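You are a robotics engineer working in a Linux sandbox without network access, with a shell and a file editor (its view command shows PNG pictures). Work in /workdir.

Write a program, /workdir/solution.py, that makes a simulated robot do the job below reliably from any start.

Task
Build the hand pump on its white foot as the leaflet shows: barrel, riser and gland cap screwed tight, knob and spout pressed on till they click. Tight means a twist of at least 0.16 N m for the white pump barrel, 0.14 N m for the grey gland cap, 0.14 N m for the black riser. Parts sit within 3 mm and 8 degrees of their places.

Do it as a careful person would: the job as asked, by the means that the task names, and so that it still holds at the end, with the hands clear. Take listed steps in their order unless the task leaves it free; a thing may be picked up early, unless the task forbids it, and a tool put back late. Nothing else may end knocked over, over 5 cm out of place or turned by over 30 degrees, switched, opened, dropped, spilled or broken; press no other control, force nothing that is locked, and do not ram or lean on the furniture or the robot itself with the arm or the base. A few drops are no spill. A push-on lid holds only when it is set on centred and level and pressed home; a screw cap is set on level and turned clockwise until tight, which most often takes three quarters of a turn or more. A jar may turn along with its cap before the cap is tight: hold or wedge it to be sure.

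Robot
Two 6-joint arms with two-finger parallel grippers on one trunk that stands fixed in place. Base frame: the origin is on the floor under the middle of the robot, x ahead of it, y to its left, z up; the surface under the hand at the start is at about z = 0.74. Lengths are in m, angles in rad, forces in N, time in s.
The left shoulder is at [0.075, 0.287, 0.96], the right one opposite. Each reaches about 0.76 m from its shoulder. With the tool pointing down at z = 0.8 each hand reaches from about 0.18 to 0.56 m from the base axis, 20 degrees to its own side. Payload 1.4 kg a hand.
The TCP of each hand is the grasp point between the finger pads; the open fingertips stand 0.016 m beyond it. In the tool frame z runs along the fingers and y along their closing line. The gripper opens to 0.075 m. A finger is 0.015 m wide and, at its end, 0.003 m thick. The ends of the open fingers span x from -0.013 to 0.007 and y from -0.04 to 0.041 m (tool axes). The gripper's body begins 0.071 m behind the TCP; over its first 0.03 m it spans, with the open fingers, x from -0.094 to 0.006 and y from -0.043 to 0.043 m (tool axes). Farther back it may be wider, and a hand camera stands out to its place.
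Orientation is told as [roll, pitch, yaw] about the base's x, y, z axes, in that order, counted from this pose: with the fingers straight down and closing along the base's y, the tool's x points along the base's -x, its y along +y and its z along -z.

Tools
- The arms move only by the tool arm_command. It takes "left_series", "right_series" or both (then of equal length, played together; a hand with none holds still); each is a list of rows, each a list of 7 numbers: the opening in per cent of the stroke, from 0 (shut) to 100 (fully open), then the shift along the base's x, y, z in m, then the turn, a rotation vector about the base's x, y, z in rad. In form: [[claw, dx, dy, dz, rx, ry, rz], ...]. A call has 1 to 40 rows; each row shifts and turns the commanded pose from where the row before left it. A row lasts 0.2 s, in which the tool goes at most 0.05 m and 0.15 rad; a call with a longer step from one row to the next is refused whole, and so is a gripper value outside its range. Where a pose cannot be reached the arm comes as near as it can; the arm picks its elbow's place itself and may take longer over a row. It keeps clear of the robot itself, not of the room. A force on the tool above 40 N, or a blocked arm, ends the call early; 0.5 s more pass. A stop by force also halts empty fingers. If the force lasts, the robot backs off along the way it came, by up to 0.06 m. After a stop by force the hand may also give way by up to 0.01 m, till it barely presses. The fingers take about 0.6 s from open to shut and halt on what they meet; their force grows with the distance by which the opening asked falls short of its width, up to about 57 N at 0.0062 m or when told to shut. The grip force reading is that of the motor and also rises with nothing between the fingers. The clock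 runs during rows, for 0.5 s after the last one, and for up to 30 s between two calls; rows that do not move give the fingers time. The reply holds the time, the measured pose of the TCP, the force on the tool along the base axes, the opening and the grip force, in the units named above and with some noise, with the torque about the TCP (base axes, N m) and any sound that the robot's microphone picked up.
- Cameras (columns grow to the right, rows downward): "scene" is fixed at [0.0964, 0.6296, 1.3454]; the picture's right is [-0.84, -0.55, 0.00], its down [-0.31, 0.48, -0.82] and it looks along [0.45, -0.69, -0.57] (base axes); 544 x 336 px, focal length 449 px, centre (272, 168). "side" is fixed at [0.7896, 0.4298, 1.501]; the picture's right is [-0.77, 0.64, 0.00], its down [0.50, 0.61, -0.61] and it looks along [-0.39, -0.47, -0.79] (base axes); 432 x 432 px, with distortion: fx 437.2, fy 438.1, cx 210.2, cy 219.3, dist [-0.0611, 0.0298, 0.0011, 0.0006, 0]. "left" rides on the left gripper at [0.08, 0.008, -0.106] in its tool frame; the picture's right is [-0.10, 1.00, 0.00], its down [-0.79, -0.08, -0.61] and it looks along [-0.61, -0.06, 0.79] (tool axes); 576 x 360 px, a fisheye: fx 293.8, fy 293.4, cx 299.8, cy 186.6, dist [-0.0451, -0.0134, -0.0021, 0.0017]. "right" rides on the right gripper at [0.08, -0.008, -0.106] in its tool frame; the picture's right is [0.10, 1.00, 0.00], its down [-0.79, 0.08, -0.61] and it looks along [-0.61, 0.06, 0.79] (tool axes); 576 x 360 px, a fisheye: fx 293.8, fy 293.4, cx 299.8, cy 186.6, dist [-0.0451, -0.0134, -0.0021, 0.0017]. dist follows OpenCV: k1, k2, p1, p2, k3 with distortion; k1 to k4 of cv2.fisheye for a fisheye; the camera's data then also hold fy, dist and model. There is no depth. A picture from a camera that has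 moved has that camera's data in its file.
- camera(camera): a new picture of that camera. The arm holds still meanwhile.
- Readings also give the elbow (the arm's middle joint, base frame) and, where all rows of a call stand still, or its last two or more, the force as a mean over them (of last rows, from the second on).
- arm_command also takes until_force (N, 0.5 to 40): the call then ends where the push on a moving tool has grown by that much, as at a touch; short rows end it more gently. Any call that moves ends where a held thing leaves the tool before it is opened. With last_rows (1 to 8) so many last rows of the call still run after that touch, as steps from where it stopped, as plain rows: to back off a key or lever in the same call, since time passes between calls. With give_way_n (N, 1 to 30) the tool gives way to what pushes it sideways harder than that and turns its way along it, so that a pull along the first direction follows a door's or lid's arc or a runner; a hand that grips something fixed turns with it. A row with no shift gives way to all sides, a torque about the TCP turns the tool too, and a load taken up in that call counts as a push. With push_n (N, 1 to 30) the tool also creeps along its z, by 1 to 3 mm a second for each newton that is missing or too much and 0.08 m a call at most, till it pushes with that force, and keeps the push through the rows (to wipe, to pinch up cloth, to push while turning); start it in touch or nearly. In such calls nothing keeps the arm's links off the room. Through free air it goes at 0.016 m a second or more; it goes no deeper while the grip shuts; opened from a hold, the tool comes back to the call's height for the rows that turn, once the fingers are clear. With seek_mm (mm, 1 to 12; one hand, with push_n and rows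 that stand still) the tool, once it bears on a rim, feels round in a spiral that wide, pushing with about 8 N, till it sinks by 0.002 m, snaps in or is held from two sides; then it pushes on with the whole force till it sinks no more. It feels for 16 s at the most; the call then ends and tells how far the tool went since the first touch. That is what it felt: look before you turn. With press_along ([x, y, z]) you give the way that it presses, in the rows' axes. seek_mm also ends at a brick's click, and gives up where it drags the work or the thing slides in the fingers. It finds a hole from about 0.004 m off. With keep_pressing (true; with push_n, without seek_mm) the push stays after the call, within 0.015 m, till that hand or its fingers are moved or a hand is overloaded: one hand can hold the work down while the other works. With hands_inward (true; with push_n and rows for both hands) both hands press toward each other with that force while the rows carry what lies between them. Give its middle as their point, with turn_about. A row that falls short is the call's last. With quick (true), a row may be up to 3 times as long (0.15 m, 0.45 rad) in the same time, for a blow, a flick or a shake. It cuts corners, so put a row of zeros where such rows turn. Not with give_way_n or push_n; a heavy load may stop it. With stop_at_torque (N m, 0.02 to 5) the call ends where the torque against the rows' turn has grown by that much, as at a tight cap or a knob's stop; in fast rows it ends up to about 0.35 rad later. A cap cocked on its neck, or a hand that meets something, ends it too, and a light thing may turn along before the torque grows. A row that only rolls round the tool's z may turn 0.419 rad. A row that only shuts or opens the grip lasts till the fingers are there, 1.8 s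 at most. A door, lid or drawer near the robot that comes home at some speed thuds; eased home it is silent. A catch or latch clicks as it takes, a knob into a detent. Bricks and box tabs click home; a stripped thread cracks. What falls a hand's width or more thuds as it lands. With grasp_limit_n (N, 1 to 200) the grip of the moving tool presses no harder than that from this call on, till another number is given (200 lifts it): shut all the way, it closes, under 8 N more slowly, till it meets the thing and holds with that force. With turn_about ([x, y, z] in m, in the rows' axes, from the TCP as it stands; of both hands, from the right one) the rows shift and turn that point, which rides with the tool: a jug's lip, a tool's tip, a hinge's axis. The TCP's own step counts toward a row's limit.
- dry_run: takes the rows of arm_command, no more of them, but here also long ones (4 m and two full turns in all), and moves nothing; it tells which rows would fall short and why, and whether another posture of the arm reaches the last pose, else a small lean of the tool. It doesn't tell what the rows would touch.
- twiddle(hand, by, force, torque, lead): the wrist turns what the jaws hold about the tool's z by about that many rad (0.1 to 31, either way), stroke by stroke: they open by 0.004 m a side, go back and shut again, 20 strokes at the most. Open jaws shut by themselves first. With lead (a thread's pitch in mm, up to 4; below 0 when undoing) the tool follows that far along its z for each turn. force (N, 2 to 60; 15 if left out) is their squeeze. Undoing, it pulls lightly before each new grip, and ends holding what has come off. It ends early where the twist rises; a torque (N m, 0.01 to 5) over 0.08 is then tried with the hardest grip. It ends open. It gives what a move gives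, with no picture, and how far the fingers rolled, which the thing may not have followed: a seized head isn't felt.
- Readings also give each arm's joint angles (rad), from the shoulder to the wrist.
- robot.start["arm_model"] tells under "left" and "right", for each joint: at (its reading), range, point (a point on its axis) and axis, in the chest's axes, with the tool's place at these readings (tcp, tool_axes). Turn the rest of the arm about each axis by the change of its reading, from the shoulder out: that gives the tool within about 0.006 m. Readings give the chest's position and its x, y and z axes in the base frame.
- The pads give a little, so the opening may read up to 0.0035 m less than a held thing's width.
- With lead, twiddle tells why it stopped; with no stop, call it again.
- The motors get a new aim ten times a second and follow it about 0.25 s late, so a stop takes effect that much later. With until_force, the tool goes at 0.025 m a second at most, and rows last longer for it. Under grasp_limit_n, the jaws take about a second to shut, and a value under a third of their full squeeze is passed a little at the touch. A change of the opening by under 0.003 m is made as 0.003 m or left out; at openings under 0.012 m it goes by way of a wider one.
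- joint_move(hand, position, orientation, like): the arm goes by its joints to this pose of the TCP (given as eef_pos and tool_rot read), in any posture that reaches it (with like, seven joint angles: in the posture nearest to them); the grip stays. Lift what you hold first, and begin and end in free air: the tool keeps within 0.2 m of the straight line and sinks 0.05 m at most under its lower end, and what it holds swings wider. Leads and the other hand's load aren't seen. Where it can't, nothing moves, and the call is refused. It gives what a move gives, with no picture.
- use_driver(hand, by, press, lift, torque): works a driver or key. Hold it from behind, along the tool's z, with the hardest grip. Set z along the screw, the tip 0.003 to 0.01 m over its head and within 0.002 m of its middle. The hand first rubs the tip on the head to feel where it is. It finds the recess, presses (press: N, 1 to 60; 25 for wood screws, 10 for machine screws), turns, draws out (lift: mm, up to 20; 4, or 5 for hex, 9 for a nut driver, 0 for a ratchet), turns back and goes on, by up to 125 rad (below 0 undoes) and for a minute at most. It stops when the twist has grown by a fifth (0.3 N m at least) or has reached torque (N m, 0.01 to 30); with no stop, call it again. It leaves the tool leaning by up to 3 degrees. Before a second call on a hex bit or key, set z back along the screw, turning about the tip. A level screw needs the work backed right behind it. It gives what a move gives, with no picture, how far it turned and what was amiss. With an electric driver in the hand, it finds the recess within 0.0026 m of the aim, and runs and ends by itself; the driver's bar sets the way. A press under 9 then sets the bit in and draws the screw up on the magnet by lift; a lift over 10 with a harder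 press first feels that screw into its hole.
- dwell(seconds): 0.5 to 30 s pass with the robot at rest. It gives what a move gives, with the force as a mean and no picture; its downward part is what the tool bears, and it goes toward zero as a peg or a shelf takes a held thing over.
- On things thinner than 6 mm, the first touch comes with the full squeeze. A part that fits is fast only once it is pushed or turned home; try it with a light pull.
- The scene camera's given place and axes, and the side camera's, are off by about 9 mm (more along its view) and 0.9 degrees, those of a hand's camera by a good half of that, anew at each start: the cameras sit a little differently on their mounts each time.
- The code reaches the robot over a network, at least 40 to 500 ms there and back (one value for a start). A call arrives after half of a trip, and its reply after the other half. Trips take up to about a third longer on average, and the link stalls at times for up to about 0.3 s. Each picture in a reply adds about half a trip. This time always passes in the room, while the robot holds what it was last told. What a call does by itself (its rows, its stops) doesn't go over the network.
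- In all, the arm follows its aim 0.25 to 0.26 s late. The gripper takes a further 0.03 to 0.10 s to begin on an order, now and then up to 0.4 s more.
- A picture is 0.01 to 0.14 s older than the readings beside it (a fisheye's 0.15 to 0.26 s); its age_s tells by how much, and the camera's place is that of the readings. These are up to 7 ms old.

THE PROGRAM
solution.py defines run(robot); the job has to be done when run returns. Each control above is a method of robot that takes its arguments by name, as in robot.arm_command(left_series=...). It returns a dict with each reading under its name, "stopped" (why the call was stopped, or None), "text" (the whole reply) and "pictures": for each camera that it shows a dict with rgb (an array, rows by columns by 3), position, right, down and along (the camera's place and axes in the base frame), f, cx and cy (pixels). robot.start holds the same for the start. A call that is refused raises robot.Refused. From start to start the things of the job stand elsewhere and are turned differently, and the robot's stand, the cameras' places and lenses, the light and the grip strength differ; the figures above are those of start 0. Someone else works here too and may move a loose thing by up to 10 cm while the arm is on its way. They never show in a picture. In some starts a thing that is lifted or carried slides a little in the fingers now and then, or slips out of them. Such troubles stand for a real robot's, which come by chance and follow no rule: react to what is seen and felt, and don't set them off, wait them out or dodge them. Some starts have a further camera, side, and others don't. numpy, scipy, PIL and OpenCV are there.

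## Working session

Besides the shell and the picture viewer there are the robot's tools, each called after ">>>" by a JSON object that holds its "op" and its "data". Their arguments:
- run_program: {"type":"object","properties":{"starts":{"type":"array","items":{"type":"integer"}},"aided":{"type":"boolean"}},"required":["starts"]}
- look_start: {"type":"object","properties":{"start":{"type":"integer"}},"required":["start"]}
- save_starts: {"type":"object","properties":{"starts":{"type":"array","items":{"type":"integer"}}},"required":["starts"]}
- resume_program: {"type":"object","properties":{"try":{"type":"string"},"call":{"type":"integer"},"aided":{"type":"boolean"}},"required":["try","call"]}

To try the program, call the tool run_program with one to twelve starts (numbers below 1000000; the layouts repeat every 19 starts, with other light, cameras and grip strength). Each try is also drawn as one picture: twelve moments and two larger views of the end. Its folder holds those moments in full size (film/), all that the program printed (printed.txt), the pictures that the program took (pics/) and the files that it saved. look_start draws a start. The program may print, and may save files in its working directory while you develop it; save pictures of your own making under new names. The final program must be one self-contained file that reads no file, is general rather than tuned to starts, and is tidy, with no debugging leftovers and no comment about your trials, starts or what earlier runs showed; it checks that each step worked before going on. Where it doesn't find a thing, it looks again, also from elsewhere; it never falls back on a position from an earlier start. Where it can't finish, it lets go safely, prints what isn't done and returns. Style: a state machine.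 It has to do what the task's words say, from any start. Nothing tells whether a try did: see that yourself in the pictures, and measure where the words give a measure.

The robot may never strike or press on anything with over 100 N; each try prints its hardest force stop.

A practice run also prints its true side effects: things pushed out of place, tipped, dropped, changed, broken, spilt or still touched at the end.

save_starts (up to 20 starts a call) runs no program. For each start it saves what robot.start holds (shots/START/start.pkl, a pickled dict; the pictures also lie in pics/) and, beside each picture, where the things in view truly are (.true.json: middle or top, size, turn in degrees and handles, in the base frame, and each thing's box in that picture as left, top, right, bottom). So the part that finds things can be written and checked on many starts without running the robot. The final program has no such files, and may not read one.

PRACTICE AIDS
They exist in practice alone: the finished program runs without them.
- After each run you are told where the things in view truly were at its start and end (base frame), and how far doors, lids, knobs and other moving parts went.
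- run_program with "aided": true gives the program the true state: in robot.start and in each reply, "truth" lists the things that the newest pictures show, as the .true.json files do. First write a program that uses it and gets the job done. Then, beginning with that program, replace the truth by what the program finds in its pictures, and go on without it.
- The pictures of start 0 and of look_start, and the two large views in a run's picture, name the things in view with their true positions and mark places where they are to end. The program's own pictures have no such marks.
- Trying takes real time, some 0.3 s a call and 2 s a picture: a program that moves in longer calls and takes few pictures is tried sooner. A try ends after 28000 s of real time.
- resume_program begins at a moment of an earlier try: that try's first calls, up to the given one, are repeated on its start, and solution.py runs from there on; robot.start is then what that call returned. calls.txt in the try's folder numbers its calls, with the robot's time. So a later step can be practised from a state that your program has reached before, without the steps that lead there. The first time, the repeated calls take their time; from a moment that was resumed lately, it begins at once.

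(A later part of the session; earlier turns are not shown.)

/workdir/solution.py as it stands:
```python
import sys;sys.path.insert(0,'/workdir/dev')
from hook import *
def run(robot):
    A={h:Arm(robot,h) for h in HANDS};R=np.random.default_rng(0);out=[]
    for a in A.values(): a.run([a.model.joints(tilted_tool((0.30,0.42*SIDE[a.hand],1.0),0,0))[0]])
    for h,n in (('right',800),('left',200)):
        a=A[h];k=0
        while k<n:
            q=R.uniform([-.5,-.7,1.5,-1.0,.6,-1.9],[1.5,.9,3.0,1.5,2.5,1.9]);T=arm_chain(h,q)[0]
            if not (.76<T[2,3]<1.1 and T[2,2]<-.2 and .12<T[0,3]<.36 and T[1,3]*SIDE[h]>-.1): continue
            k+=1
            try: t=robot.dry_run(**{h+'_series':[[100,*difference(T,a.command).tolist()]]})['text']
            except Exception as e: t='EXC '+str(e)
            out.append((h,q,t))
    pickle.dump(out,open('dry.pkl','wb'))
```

```bash
cd /workdir && ls && wc -l src/*.py && cat dev/whole.py && cat dev/hook.py && cat build.py
```

```text
__pycache__
build.py
crop.py
dev
e.py
ed.py
kin0.py
lib.py
log.txt
mont.py
pics
runs
shots
solution.py
src
start0
t1.py
t2.py
t3.py
t4.py
t5.py
t6.py
t7.py
t8.py
tab.py
up.py
v
   140 src/10_geometry.py
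   192 src/20_shapes.py
   108 src/25_models.py
    72 src/27_parts.py
   187 src/30_vision.py
    76 src/40_arm.py
   273 src/45_motion.py
    85 src/50_foot.py
   102 src/55_colours.py
   131 src/60_finding.py
   330 src/70_bench.py
   304 src/75_planning.py
   412 src/80_job.py
  2412 total
import sys;sys.path.insert(0,'/workdir/dev')
from hook import *
def run(robot):
    j=Job(Counting(robot));drive(j,j.survey,lambda j,s:len(j.troubles)>7);save(j)
# logging hooks for practice runs
from util import *
import lib,builtins,traceback,functools
LOG=open("log.txt","w");T0=time.process_time();REC=[];NC=[0]
def log(*a): builtins.print('[%d]'%NC[0],*[np.array2string(x,precision=2,suppress_small=True,max_line_width=200) if isinstance(x,np.ndarray) else ('%.3g'%x if isinstance(x,float) else x) for x in a],file=LOG,flush=True)
def mm(d): return np.r_[d[:3]*1e3,d[3:]/DEG].round(1)
def after(cls,name):
    def deco(f):
        old=getattr(cls,name)
        @functools.wraps(old)
        def new(self,*a,**k):
            r=old(self,*a,**k);f(self,r,*a,**k);return r
        setattr(cls,name,new)
    return deco
class Counting:
    def __init__(s,r): s.r=r;s.start=r.start;s.Refused=r.Refused
    def __getattr__(s,n):
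        f=getattr(s.r,n)
        def g(*a,**k):
            NC[0]+=1;r=f(*a,**k)
            if r.get('stopped') or 'out of reach' in r['text']: log('  STOP',r.get('stopped') or [l[:260] for l in r['text'].split('\n') if 'reach' in l])
            for l in r['text'].split('\n'):
                if any(w in l for w in ('sound','click','thud','crack','heard')): log('  SOUND',l[:160])
            return r
        return g
@after(Bench,'look')
def _(s,v,arm):
    REC.append(pack(v,arm,n=NC[0],ok=v.sighted,doubt=v.doubt,hold=s.hold and (s.hold.part.name,s.hold.pose),things={**{p.name:x.pose for p,x in s.loose.items()},**{p.name:x for p,x in s.built.items()}}))
@after(Bench,'survey')
def _(s,r):
    log('foot',s.foot[:2,3],*['%s %.2f'%(p.name.split()[-1],x.merit) for p,x in s.loose.items()])
@after(Bench,'hunt')
def _(s,r,p): log('  hunt',p.name,r and '%.2f'%s.loose[p].merit,r and apply(s.loose[p].pose,p.shape.middle)*1e3)
@after(Job,'note')
def _(s,r,t): log('NOTE',t)
@after(Arm,'straight')
def _(s,r,tool,*a,**k):
    if r>2.5*MM and k.get('free',True): log('  straight',mm(difference(s.tool,tool))[:3])
@after(Arm,'settle')
def _(s,r,tool,onward,point=(0,0,0),**k): log('  settle',((apply(s.tool,np.array(point))-apply(tool,np.array(point)))*1e3).round(1),where(s))
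def where(s):
    h=CUR[0].bench.hold
    if not h: return ''
    p=inverse(CUR[0].bench.foot)@s.tool@h.pose;return '%s %s'%(((p[:3,3]-h.part.seat*[1,1,0])*1e3).round(1),(p[:2,2]/DEG).round(1))
@after(Arm,'push')
def _(s,r,tools,point,force,**k):
    if len(tools)!=4: log('  push',force,where(s),np.array(s.reply[s.hand+'_force']))
@after(Job,'feel_hold')
def _(s,r):
    if sys._getframe(2).f_code.co_name=='set_in': log('  in',where(s.bench.hold.arm))
@after(Bench,'lowest_hold')
def _(s,r,*a): log('  lowest',r*1e3)
@after(Bench,'sight_opening')
def _(s,r,v,h):
    if h: log('  opening',r[:2]*1e3)
@after(Bench,'sight_built')
def _(s,r,part,views):
    p=inverse(s.foot)@r.pose;log('  built %.2f %d'%(r.merit,r.count),((p[:3,3]-part.seat*[1,1,0])*1e3).round(1),(p[:2,2]/DEG).round(1),'yaw %.0f'%(np.arctan2(p[1,0],p[0,0])/DEG))
@after(Job,'reach_seated')
def _(s,r,*a): log('  stroke',r[0].arm.hand,'tilt %.0f arc %.0f w %.0f op %.0f z %.0f'%(np.arccos(-r[0].tool[2,2])/DEG,r[1][-1]/DEG,r[0].width*1e3,r[0].opening*1e3,(r[0].tool[2,3]-TABLE_Z)*1e3))
_st=Job.stroke
def st(s,*a):
    o=[]
    try:
        for t in _st(s,*a): o.append(t);yield t
    finally: log('   tw',' '.join('%d'%(t*100) for t in o))
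Job.stroke=st
@after(Arm,'grip')
def _(s,r,f):
    if sys._getframe(3).f_code.co_name!='screw': log('  grip',f,s.width*1e3,s.reply[s.hand+'_finger_force'])
_sh=Bench.sight_hold
def sh(s,v):
    p=s.hold.pose;r=_sh(s,v);m=frame(place=s.hold.part.shape.middle);log('  hold',float(r),mm(difference(s.hold.pose@m,p@m)),'foot',v.sighted);REC[-1]['hold']=(s.hold.part.name,s.hold.pose);return r
Bench.sight_hold=sh
def legs(j):
    o='';g=j.grasps
    for l in j.legs or []:
        T=g.tools[l.kind,0];tau=np.arctan2(T[0,2],-T[2,2])/DEG if g.part.round else np.arccos(-T[2,2])/DEG
        o+=' |%s t%d z%d ->%s'%(l.hand[0],round(tau),(T@[0,0,.016,1])[2]*1e3,'seat' if l.goal.seat else '%d(%.2f,%.2f)'%(np.arccos(np.clip(l.goal.pose[2,2],-1,1))/DEG,*l.goal.pose[:2,3]))
    return o
def drive(j,state,stop=lambda j,s:False):
    try:
        while state and not stop(j,state):
            if state.__name__=='next_part' and j.todo and CK: checkpoint(j,'%d%s'%(9-len(j.todo),'' if j.todo[0] is not BARREL else chr(102-len(j.after_barrel))))
            if state.__name__ not in('next_part','locate','plan','pick','carry'): log(state.__name__.upper(),j.part and j.part.name.split()[-1],legs(j) if state.__name__ in('approach','set_in','set_down') else '')
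            try: state=state()
            except (Trouble,j.robot.Refused) as t: log('TROUBLE',t);j.troubles.append(str(t));state=j.recover if len(j.troubles)<17 else None
    except Exception: log(traceback.format_exc());state=None
    return state
def save(j):
    pickle.dump((j.bench.foot,REC,{p.name:x for p,x in j.bench.built.items()}),open('log.pkl','wb'));log('cpu',time.process_time()-T0,'rss',__import__('resource').getrusage(0).ru_maxrss>>10)
def slim(v):
    w=copy(v);w.rgb=w.slope_x=w.slope_y=w.strokes=None;w.classes={'table':v.classes['table']};return w
def checkpoint(j,name):
    r=j.robot;j.robot=None
    for a in j.bench.arms.values():a.robot=None
    G=j.grasps,j.start,j.legs,j.outlook
    if name[0].isdigit(): j.grasps=j.start=j.legs=j.outlook=None
    for v in j.bench.surveyed: v.strokes=None
    V=j.bench.surveyed;j.bench.surveyed=[slim(v) for v in V]
    pickle.dump((j,NC[0]),open(name+'.ck','wb'));j.robot=r;j.bench.surveyed=V;j.grasps,j.start,j.legs,j.outlook=G;log('CK',name)
    for a in j.bench.arms.values():a.robot=r
def restore(robot,f):
    import io
    j,NC[0]=pickle.load(open(f,'rb'));j.robot=robot;byname={p.name:p for p in PARTS};b=j.bench
    for a in b.arms.values():a.robot=robot
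    j.todo=[byname[p.name] for p in j.todo];b.loose={byname[p.name]:x for p,x in b.loose.items()};b.built={byname[p.name]:x for p,x in b.built.items()}
    b.traces={byname[p.name]:x for p,x in b.traces.items()};j.after_barrel=[byname[p.name] for p in j.after_barrel];j.part=j.part and byname[j.part.name]
    j.progress=getattr(j,'progress',None)
    if b.hold:b.hold.part=byname[b.hold.part.name]
    if j.grasps:j.grasps.part=byname[j.grasps.part.name]
    return j
LAGS=[];CK=True
_ll=Lag.learn
def ll(s,q,ways,lead): LAGS.append((s.hand,NC[0],q,ways,lead,CUR and CUR[0].bench.hold and CUR[0].bench.hold.part.name));_ll(s,q,ways,lead)
Lag.learn=ll;CUR=[]
_dr=drive
def drive(j,*a,**k): CUR[:]=[j];return _dr(j,*a,**k)
_sv=save
def save(j): log('END todo',len(j.todo));_sv(j);pickle.dump(LAGS,open('lags.pkl','wb'))
# build.py [final]: joins src/*.py into lib.py (and into solution.py with 'final')
import glob,sys
t='\n\n'.join(open(f).read().strip('\n')+'\n' for f in sorted(glob.glob('/workdir/src/*.py')))
open('/workdir/lib.py','w').write(t)
if 'final' in sys.argv: open('/workdir/solution.py','w').write(t)
```

```bash
cd /workdir && cat src/80_job.py
```

```text
# ---------------------------------------------------------------------------- the job

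# Offsets at which to try a hole, along and across the camera's line of sight.
PECKS = MM * np.array([(0, 0), (0, 0), (2, 0), (-2, 0), (4, 0), (-4, 0), (1, 1.5), (-1, -1.5), (1, -1.5), (-1, 1.5),
                       (3, 1.3), (-3, -1.3), (3, -1.3), (-3, 1.3), (6, 0), (-6, 0)])


class Job:
    """The state machine. Each state is a method that returns the next one; a step that fails
    raises Trouble, which leads to the state recover."""
    PATIENCE = 12
    CARRY_FORCE, PRESS_GRIP, HOME_FORCE, PART_WEIGHT = 38, 200, 33, 0.25
    TIGHT, SLIP_TWIST, PITCH = 0.26, 0.55, 2.5 * MM

    def __init__(self, robot):
        self.robot, self.bench = robot, Bench(robot)
        self.todo, self.after_barrel = list(PARTS), list(PARTS[PARTS.index(BARREL) + 1:])
        self.part = self.outlook = self.grasps = self.start = self.legs = self.arm = None
        self.taken = self.reach = None  # the reach that took the part; the one that the fingers are in
        self.progress = None  # on its seat the part is "set on", "turned", "fast" or "spinning"
        self.troubles, self.plans = [], 0

    def run(self):
        state = self.survey
        while state:
            try:
                state = state()
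            except (Trouble, self.robot.Refused) as trouble:
                self.troubles.append(str(trouble))
                state = self.recover if len(self.troubles) < self.PATIENCE + 5 else None
        if self.todo:
            print(f"Not done: {', '.join(part.name for part in self.todo)}. Last trouble: {self.troubles[-1]}.")

    # ---- finding and taking a part

    def survey(self):
        self.bench.survey()
        return self.next_part

    def next_part(self):
        """Turns to the next part. Before the barrel stands, all later ones have a turn, for those
        that it would shut in have to be moved."""
        if not self.todo:
            return self.finish
        self.part = self.after_barrel.pop() if self.todo[0] is BARREL and self.after_barrel else self.todo[0]
        self.outlook = self.bench.foresee(PARTS[:PARTS.index(self.part)])
        self.grasps, self.progress, self.troubles, self.plans, self.legs = Grasps(self.part), None, [], 0, []
        return self.locate

    def locate(self):
        if self.part not in self.bench.loose:
            self.progress = None
            if not self.bench.hunt(self.part):
                raise Trouble("it wasn't found")
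        return self.plan

    def plan(self):
        bench = self.bench
        self.start = Stand(bench, self.grasps, bench.loose[self.part].pose)
        self.start.check()
        if self.outlook.coming and not shut_in(self.start, self.outlook):
            return self.next_part
        if not self.route(self.start.costs + self.grasps.costs):
            bench.lose(self.part)
            raise Trouble("no grasp takes it to its place")
        return self.approach

    def approach(self):
        """Goes near the part and makes sure of how it lies, before the fingers go round it."""
        bench, part, leg = self.bench, self.part, self.legs[0]
        view = self.draw_near(self.start.grasp(leg.hand, leg.kind))
        bench.review(view, without=part)
        old, bodies = bench.loose[part].pose, bench.bodies(without=part)
        same = measure(part, [view], old, resting(2 * MM, 2 * DEG), bodies, (7, 5, 3, 2, 2))
        moved = align(part, [view], old, bodies)
        new = moved if moved.merit > same.merit + 0.1 else same
        if new.merit < (0.2 if self.troubles else 0.33):
            bench.lose(part)
            raise Trouble("it is no longer there")
        bench.loose[part], self.start.pose = new, new.pose
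        return self.pick if self.start.grasp(leg.hand, leg.kind) else self.plan

    def pick(self):
        bench, part, leg = self.bench, self.part, self.legs[0]
        reach = self.reach = self.start.grasp(leg.hand, leg.kind)
        arm, grasp = reach.arm, inverse(self.start.pose) @ reach.tool
        self.go_in(reach, 0.5)
        view = bench.look(arm)
        fit = fit_pose(part.shape, [view], self.start.pose, spread([2 * MM, 2 * MM, MM], [0.7 * DEG, 0.7 * DEG, 2 * DEG]),
                       (7, 5, 3, 2, 2), bench.bodies(without=part))
        if fit.support * min(1, 0.3 + colour_share(part, view, fit.pose, [])) < 0.25:
            raise Trouble("it moved away")
        pose = arm.correction(view) @ fit.pose
        if arm.straight(pose @ grasp) > 2.5 * MM and arm.straight(pose @ grasp) > 5 * MM:
            raise Trouble("the fingers didn't get round it")
        self.close_on(reach, self.PRESS_GRIP if self.progress else self.CARRY_FORCE)
        held = inverse(arm.tool) @ pose
        pivot = held[:3, 3] + held[:3, 2] * (-held[:3, 3] @ held[:3, 2])
        held = shifted(turned_about(held, pivot, rot_between(held[:3, 2], held[:3, 2] * [1, 0, 1])), pivot * [0, -1, 0])
        del bench.loose[part]
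        arm.lag.load(self.PART_WEIGHT)
        if self.progress:
            self.draw_off(arm, pose)
        bench.hold, self.taken, self.reach, self.progress = Hold(part, arm, held, arm.width), reach, None, None
        arm.straight(shifted(arm.tool, 45 * MM * unit(UP + 0.3 * reach.way)), step=7 * MM)
        self.check_hold()
        return self.carry

    def carry(self):
        """Plans anew for the grasp that the hand has in fact."""
        hold = self.bench.hold
        self.grasps.adopt(hold)
        taken = np.full((2, len(self.grasps.costs)), np.inf)
        taken[HANDS.index(hold.arm.hand), 0] = 0
        if not self.route(taken):
            self.note("it can't be put anywhere as it is held")
            return self.put_back
        return self.set_in if self.legs[0].goal.seat else self.set_down

    # ---- putting it in

    def set_down(self):
        """Leaves the part on the table, to be taken anew."""
        bench, hold, stand = self.bench, self.bench.hold, self.legs[0].goal
        arm, reach = hold.arm, stand.grasp(hold.arm.hand, 0)
        pose = reach.tool @ hold.pose
        view = self.hover(shifted(pose, 30 * MM * UP))
        if view is None:
            return self.carry
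        tool = arm.correction(view) @ pose @ inverse(hold.pose)
        if arm.straight(shifted(tool, 6 * MM * UP), step=3 * MM) > 7 * MM:
            bench.ground.inside[norm(bench.ground.cells - pose[:3, 3]) < hold.part.shape.height] = False
            raise Trouble("something is in the way on the table")
        arm.straight(shifted(tool, -3 * MM * UP), step=2 * MM, free=False)
        arm.straight(arm.tool, free=False)
        bench.loose[hold.part] = Sighting(stand.rest.pose @ inverse(stand.pose) @ pose, resting(2 * MM, 3 * DEG))
        self.let_go(reach)
        return self.next_part if self.outlook.coming else self.plan

    def put_back(self):
        """Lowers the part where it was taken, however it sits in the fingers now."""
        bench, hold, reach = self.bench, self.bench.hold, self.taken
        lowest = apply(reach.tool @ hold.pose, hold.part.skin)[:, 2].min()
        tool = shifted(reach.tool, max(0, TABLE_Z - lowest) * UP)
        bench.travel(hold.arm, hold.arm.model.joints(shifted(tool, 40 * MM * UP))[0])
        hold.arm.straight(tool, free=False)
        bench.traces[hold.part] = tool[:3, 3]
        self.let_go(reach)
        return self.recover

    def set_in(self):
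        """Lines the part up over its seat and lowers it. Where it bears on a rim, it is lifted and
        tried again a little to the side."""
        bench, hold, part = self.bench, self.bench.hold, self.part
        arm, reach = hold.arm, self.legs[0].goal.grasp(hold.arm.hand, 0)
        seat = frame((reach.tool @ hold.pose)[:3, :3], apply(bench.foot, part.seat))
        view = self.hover(shifted(seat, (part.entry + 18 * MM) * UP))
        if view is None:
            return self.carry
        lowest, correction, arm.clicked = bench.lowest_hold(seat, reach.opening), arm.correction(view), False
        tool = correction @ seat @ inverse(hold.pose)
        sight = unit((seat[:3, 3] - view.eye) * [1, 1, 0])

        def offset():
            return (arm.tool @ hold.pose - tool @ hold.pose)[:3, 3]

        for rim, host in zip(part.rims, HOSTS[part]):
            aside = bench.sight_opening(view, host)
            for peck in PECKS @ [sight, np.cross(UP, sight)]:
                above = arm.settle(shifted(tool, aside + peck + (rim + 5 * MM) * UP), -UP, hold.pose[:3, 3])
                arm.straight(shifted(above, -11 * MM * UP), start=above, free=False)
                if offset()[2] > rim - 3 * MM:
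                    arm.push([shifted(above, (offset()[2] - rim - 5 * MM) * UP)] * 3, seat[:3, 3], 4)
                self.feel_hold()
                if offset()[2] < rim - 3 * MM:
                    break
            else:
                raise Trouble("it doesn't go in")
        arm.straight(shifted(tool, offset() * [1, 1, 0] + lowest * UP), free=False)
        if part.joint != "loose" or offset()[2] > lowest + 4 * MM:
            arm.push([arm.tool] * 3, seat[:3, 3], 4)
        bench.built[part], self.reach = shifted(seat, offset()[2] * UP), reach
        self.progress = "fast" if arm.clicked and part.joint == "click" else "set on"
        if part.joint == "click" and part.round:
            return self.press
        self.let_go(reach)
        return self.verify

    def press(self):
        """Presses the part on, harder and harder till it clicks."""
        seat = self.bench.seat(self.part)
        reach = self.reach or self.reach_seated(seat, -DEG, self.part.perch)[0]
        arm, reach.arm.clicked = reach.arm, False
        self.close_on(reach, self.PRESS_GRIP)
        tool = arm.tool
        for force in range(10, 46, 5):
            arm.push([tool] * 2, seat[:3, 3], force)
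            if arm.clicked or self.progress == "fast" or arm.reply[f"{arm.hand}_force"][2] > self.HOME_FORCE:
                self.progress = "fast"
                break
        self.bench.built[self.part] = seat
        self.let_go(reach)
        return self.verify

    def screw(self):
        """Turns the part in strokes till the twist has grown by enough over that of a free stroke."""
        bench, part = self.bench, self.part
        seat = bench.seat(part)
        height = np.clip(bench.built[part][2, 3] - seat[2, 3], 0, part.perch)
        reach, turns = self.reach_seated(seat, -105 * DEG, height)
        arm, centre = reach.arm, seat[:3, 3]
        free = [list(self.stroke(reach, turns, centre, 0))]
        tight, self.progress = False, "turned"
        while not tight and len(free) * -turns[-1] < 2 * np.pi * (part.perch / self.PITCH + 2):
            arm.glide([turned_about(reach.tool, centre, rot_z(turn)) for turn in np.linspace(turns[-1], 0, 3 * len(turns))])
            self.close_on(reach, self.SLIP_TWIST / (0.62 * reach.width))
            twists = []
            for twist, usual in zip(self.stroke(reach, turns, centre, 4), np.median(free, axis=0)):
                twists.append(twist)
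                tight = twist - usual > self.TIGHT
                if tight:
                    break
            free.append(twists)
            arm.straight(arm.tool, free=False)
            arm.open(reach.opening)
            sunk = min(height, self.PITCH * -turns[-1] / (2 * np.pi))
            height, reach.tool = height - sunk, shifted(reach.tool, -sunk * UP)
        arm.glide([turned_about(reach.tool, centre, rot_z(turn)) for turn in np.linspace(turns[len(twists)], 0, 3 * len(turns))])
        bench.built[part], self.progress = seat, "fast" if tight else "spinning"
        self.let_go(reach)
        return self.verify

    def swivel(self):
        """Turns the spout toward its heading, which can only be done before it has clicked."""
        bench, pose = self.bench, self.bench.built[self.part]
        reach, turns = self.reach_seated(pose, difference(bench.seat(self.part), pose)[5])
        self.close_on(reach, self.CARRY_FORCE)
        self.progress = "turned"
        for _ in self.stroke(reach, turns, pose[:3, 3], 0):
            pass
        turn = difference(reach.arm.tool, reach.tool)[5]
        bench.built[self.part] = pose @ frame(rot_z(turn))
        self.let_go(reach)
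        return self.verify

    def verify(self):
        """Looks how the part sits, from more sides where in doubt, and goes on by what it lacks.
        One that leans, or has dropped past its thread, is taken off and set in anew."""
        bench, part, fast = self.bench, self.part, self.progress == "fast"
        seat, views = bench.seat(part), [bench.look(self.arm)]
        lowest = part.perch * (self.progress == "set on") - 4.5 * MM
        for steepness in (0.6, 0.8, 0.4, None):
            sighting = bench.sight_built(part, views)
            height, turn = difference(sighting.pose, seat)[[2, 5]]
            seen = sighting.merit > 0.33
            level = seen and angle_between(sighting.pose[:3, 2], UP) < 5 * DEG and lowest < height < part.perch + 2.5 * MM
            home = level and height < 2.5 * MM
            if not steepness or (home if fast else level) and len(views) > 1:
                break
            views += bench.look_at(apply(seat, UP * part.shape.height), steepness=steepness, unlike=views)
        bench.built[part] = sighting.pose
        aside = not part.round and abs(turn) > (6.5 if fast else 4) * DEG
        if home and not aside and (fast or part.joint == "loose"):
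            bench.built[part] = seat
            self.todo.pop(0)
            return self.next_part
        if not level or self.progress != "set on":
            self.note("it isn't home")
        if part.joint == "screw" and (fast or level and self.progress != "spinning"):
            return self.screw
        if part.joint == "click" and level and not (aside and fast):
            return self.swivel if aside else self.press
        bench.lose(part)
        if seen:
            bench.loose[part] = sighting
        return self.locate

    # ---- trouble and the end

    def note(self, trouble):
        self.troubles.append(trouble)
        if len(self.troubles) > self.PATIENCE:
            raise Trouble(trouble)

    def recover(self):
        """Gets the hand clear, and goes back to the first step that is in doubt. When patience is
        at an end, the part is laid down and the work ends."""
        bench, arm, reach = self.bench, self.arm, self.reach
        patient = self.part and len(self.troubles) <= self.PATIENCE
        if self.legs:
            self.grasps.shun(self.legs[0].kind)
        if reach:
            self.let_go(reach)
        elif bench.hold:
            arm.follow([arm.q], free=False, hold=4)
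            if arm.width > 0.5 * bench.hold.width:
                arm.straight(shifted(arm.tool, 25 * MM * UP), step=6 * MM)
                self.check_hold()
                return self.carry if patient and len(self.troubles) % 3 else self.put_back
            bench.traces[self.part], bench.hold = arm.tool[:3, 3], None
            arm.lag.load(0)
            arm.open(self.taken.opening)
            seat = bench.seat(self.part)
            if norm((arm.tool - seat)[:2, 3]) < 40 * MM and not self.outlook.coming:
                bench.built[self.part], self.progress = seat, "set on"
        if self.part and self.outlook.coming and len(self.troubles) > 2:
            return self.next_part
        if not patient:
            return self.finish
        return self.verify if self.part in bench.built else self.locate

    def finish(self):
        for arm in self.bench.arms.values():
            self.bench.park(arm)

    # ---- moves that the states share

    def route(self, taken):
        """Plans the legs, given what each grasp costs to begin with. Returns whether there are any."""
        self.plans += 1
        if self.plans > 4 * self.PATIENCE:
            raise Trouble("it doesn't get any nearer to its place")
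        self.legs = plan_route(self.outlook, self.grasps, taken)[0]
        return bool(self.legs)

    def draw_near(self, reach):
        """Takes the hand to the outer end of a reach. Returns the picture from there."""
        bench, outside = self.bench, reach.outside()
        arm = self.arm = bench.turn_to(reach.arm.hand)
        q = arm.model.joints(outside)[0]
        wide = bench.room(arm, outside[None], q[None], Arm.STROKE, bench.bodies())[0] > 8 * MM
        arm.opening = Arm.STROKE if wide else reach.opening
        bench.travel(arm, q)
        return bench.look(arm)

    def go_in(self, reach, share):
        """Lines the open fingers up outside, and takes them in till this share of the way is left."""
        arm = reach.arm
        arm.open(reach.opening)
        if norm(np.cross(arm.tool[:3, 3] - reach.tool[:3, 3], reach.way)) > 2 * MM:
            arm.settle(reach.outside(), -reach.way, tolerance=2 * MM)
        if arm.straight(reach.outside(share), step=5 * MM) > 7 * MM:
            raise Trouble("the fingers met something")

    def close_on(self, reach, force):
        reach.arm.grip(force)
        if not -5 * MM < reach.arm.width - reach.width < 8 * MM:
            raise Trouble("the fingers missed it")

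    def draw_off(self, arm, pose):
        """Draws the part straight up off its seat. If it holds, it is still built in."""
        clear = shifted(arm.tool, self.part.entry * UP)
        for force in (0, 15, 30):
            arm.push([arm.tool] * 3, pose[:3, 3], -force)
            if arm.straight(clear, free=False) < 6 * MM:
                return
        self.bench.built[self.part], self.progress = pose, "turned"
        raise Trouble("it doesn't come off")

    def let_go(self, reach):
        arm = reach.arm
        arm.straight(arm.tool, free=False)
        arm.open(reach.opening)
        arm.lag.load(0)
        self.bench.hold, self.reach = None, reach
        arm.straight(shifted(arm.tool, STANDOFF * reach.way), step=6 * MM)
        self.reach = None

    def feel_hold(self):
        hold = self.bench.hold
        if hold.arm.width < 0.5 * hold.width:
            raise Trouble("it slipped out")

    def check_hold(self):
        """Looks whether the part is still in the fingers, and how it sits there."""
        self.feel_hold()
        view = self.bench.look(self.bench.hold.arm)
        self.bench.sight_hold(view)
        return view

    def hover(self, pose):
        """Carries the part to this pose. Returns the picture from there, or None if the part has
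        slid in the fingers so far that the plan has to be made anew."""
        hold = self.bench.hold
        before = hold.pose
        self.bench.travel(hold.arm, hold.arm.model.joints(pose @ inverse(before))[0])
        view = self.check_hold()
        slide = difference(hold.pose, before)
        return view if norm(slide[:3]) < 3.5 * MM and norm(slide[3:]) < 4 * DEG else None

    def reach_seated(self, pose, angle, height=0.0):
        """Puts open fingers round the part on its seat, so that they can turn it through the angle
        or some of it. Returns that reach and the turns that it allows."""
        reach, turns = plan_stroke(self.bench, self.grasps, pose, angle)
        reach.tool = shifted(reach.tool, height * UP)
        view = self.draw_near(reach)
        self.reach = reach
        reach.tool = reach.arm.correction(view) @ reach.tool
        self.go_in(reach, 0)
        return reach, turns

    def stroke(self, reach, turns, centre, force):
        """Turns the hand about the vertical through the centre, and yields the twist after each step."""
        for start, end in zip(turns, turns[1:]):
            tools = [turned_about(reach.tool, centre, rot_z(turn)) for turn in np.linspace(start, end, 5)[1:]]
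            if not reach.arm.push(tools, centre, force):
                raise Trouble("the hand was stopped in a stroke")
            yield reach.arm.twist_about(centre)


def run(robot):
    Job(robot).run()
```

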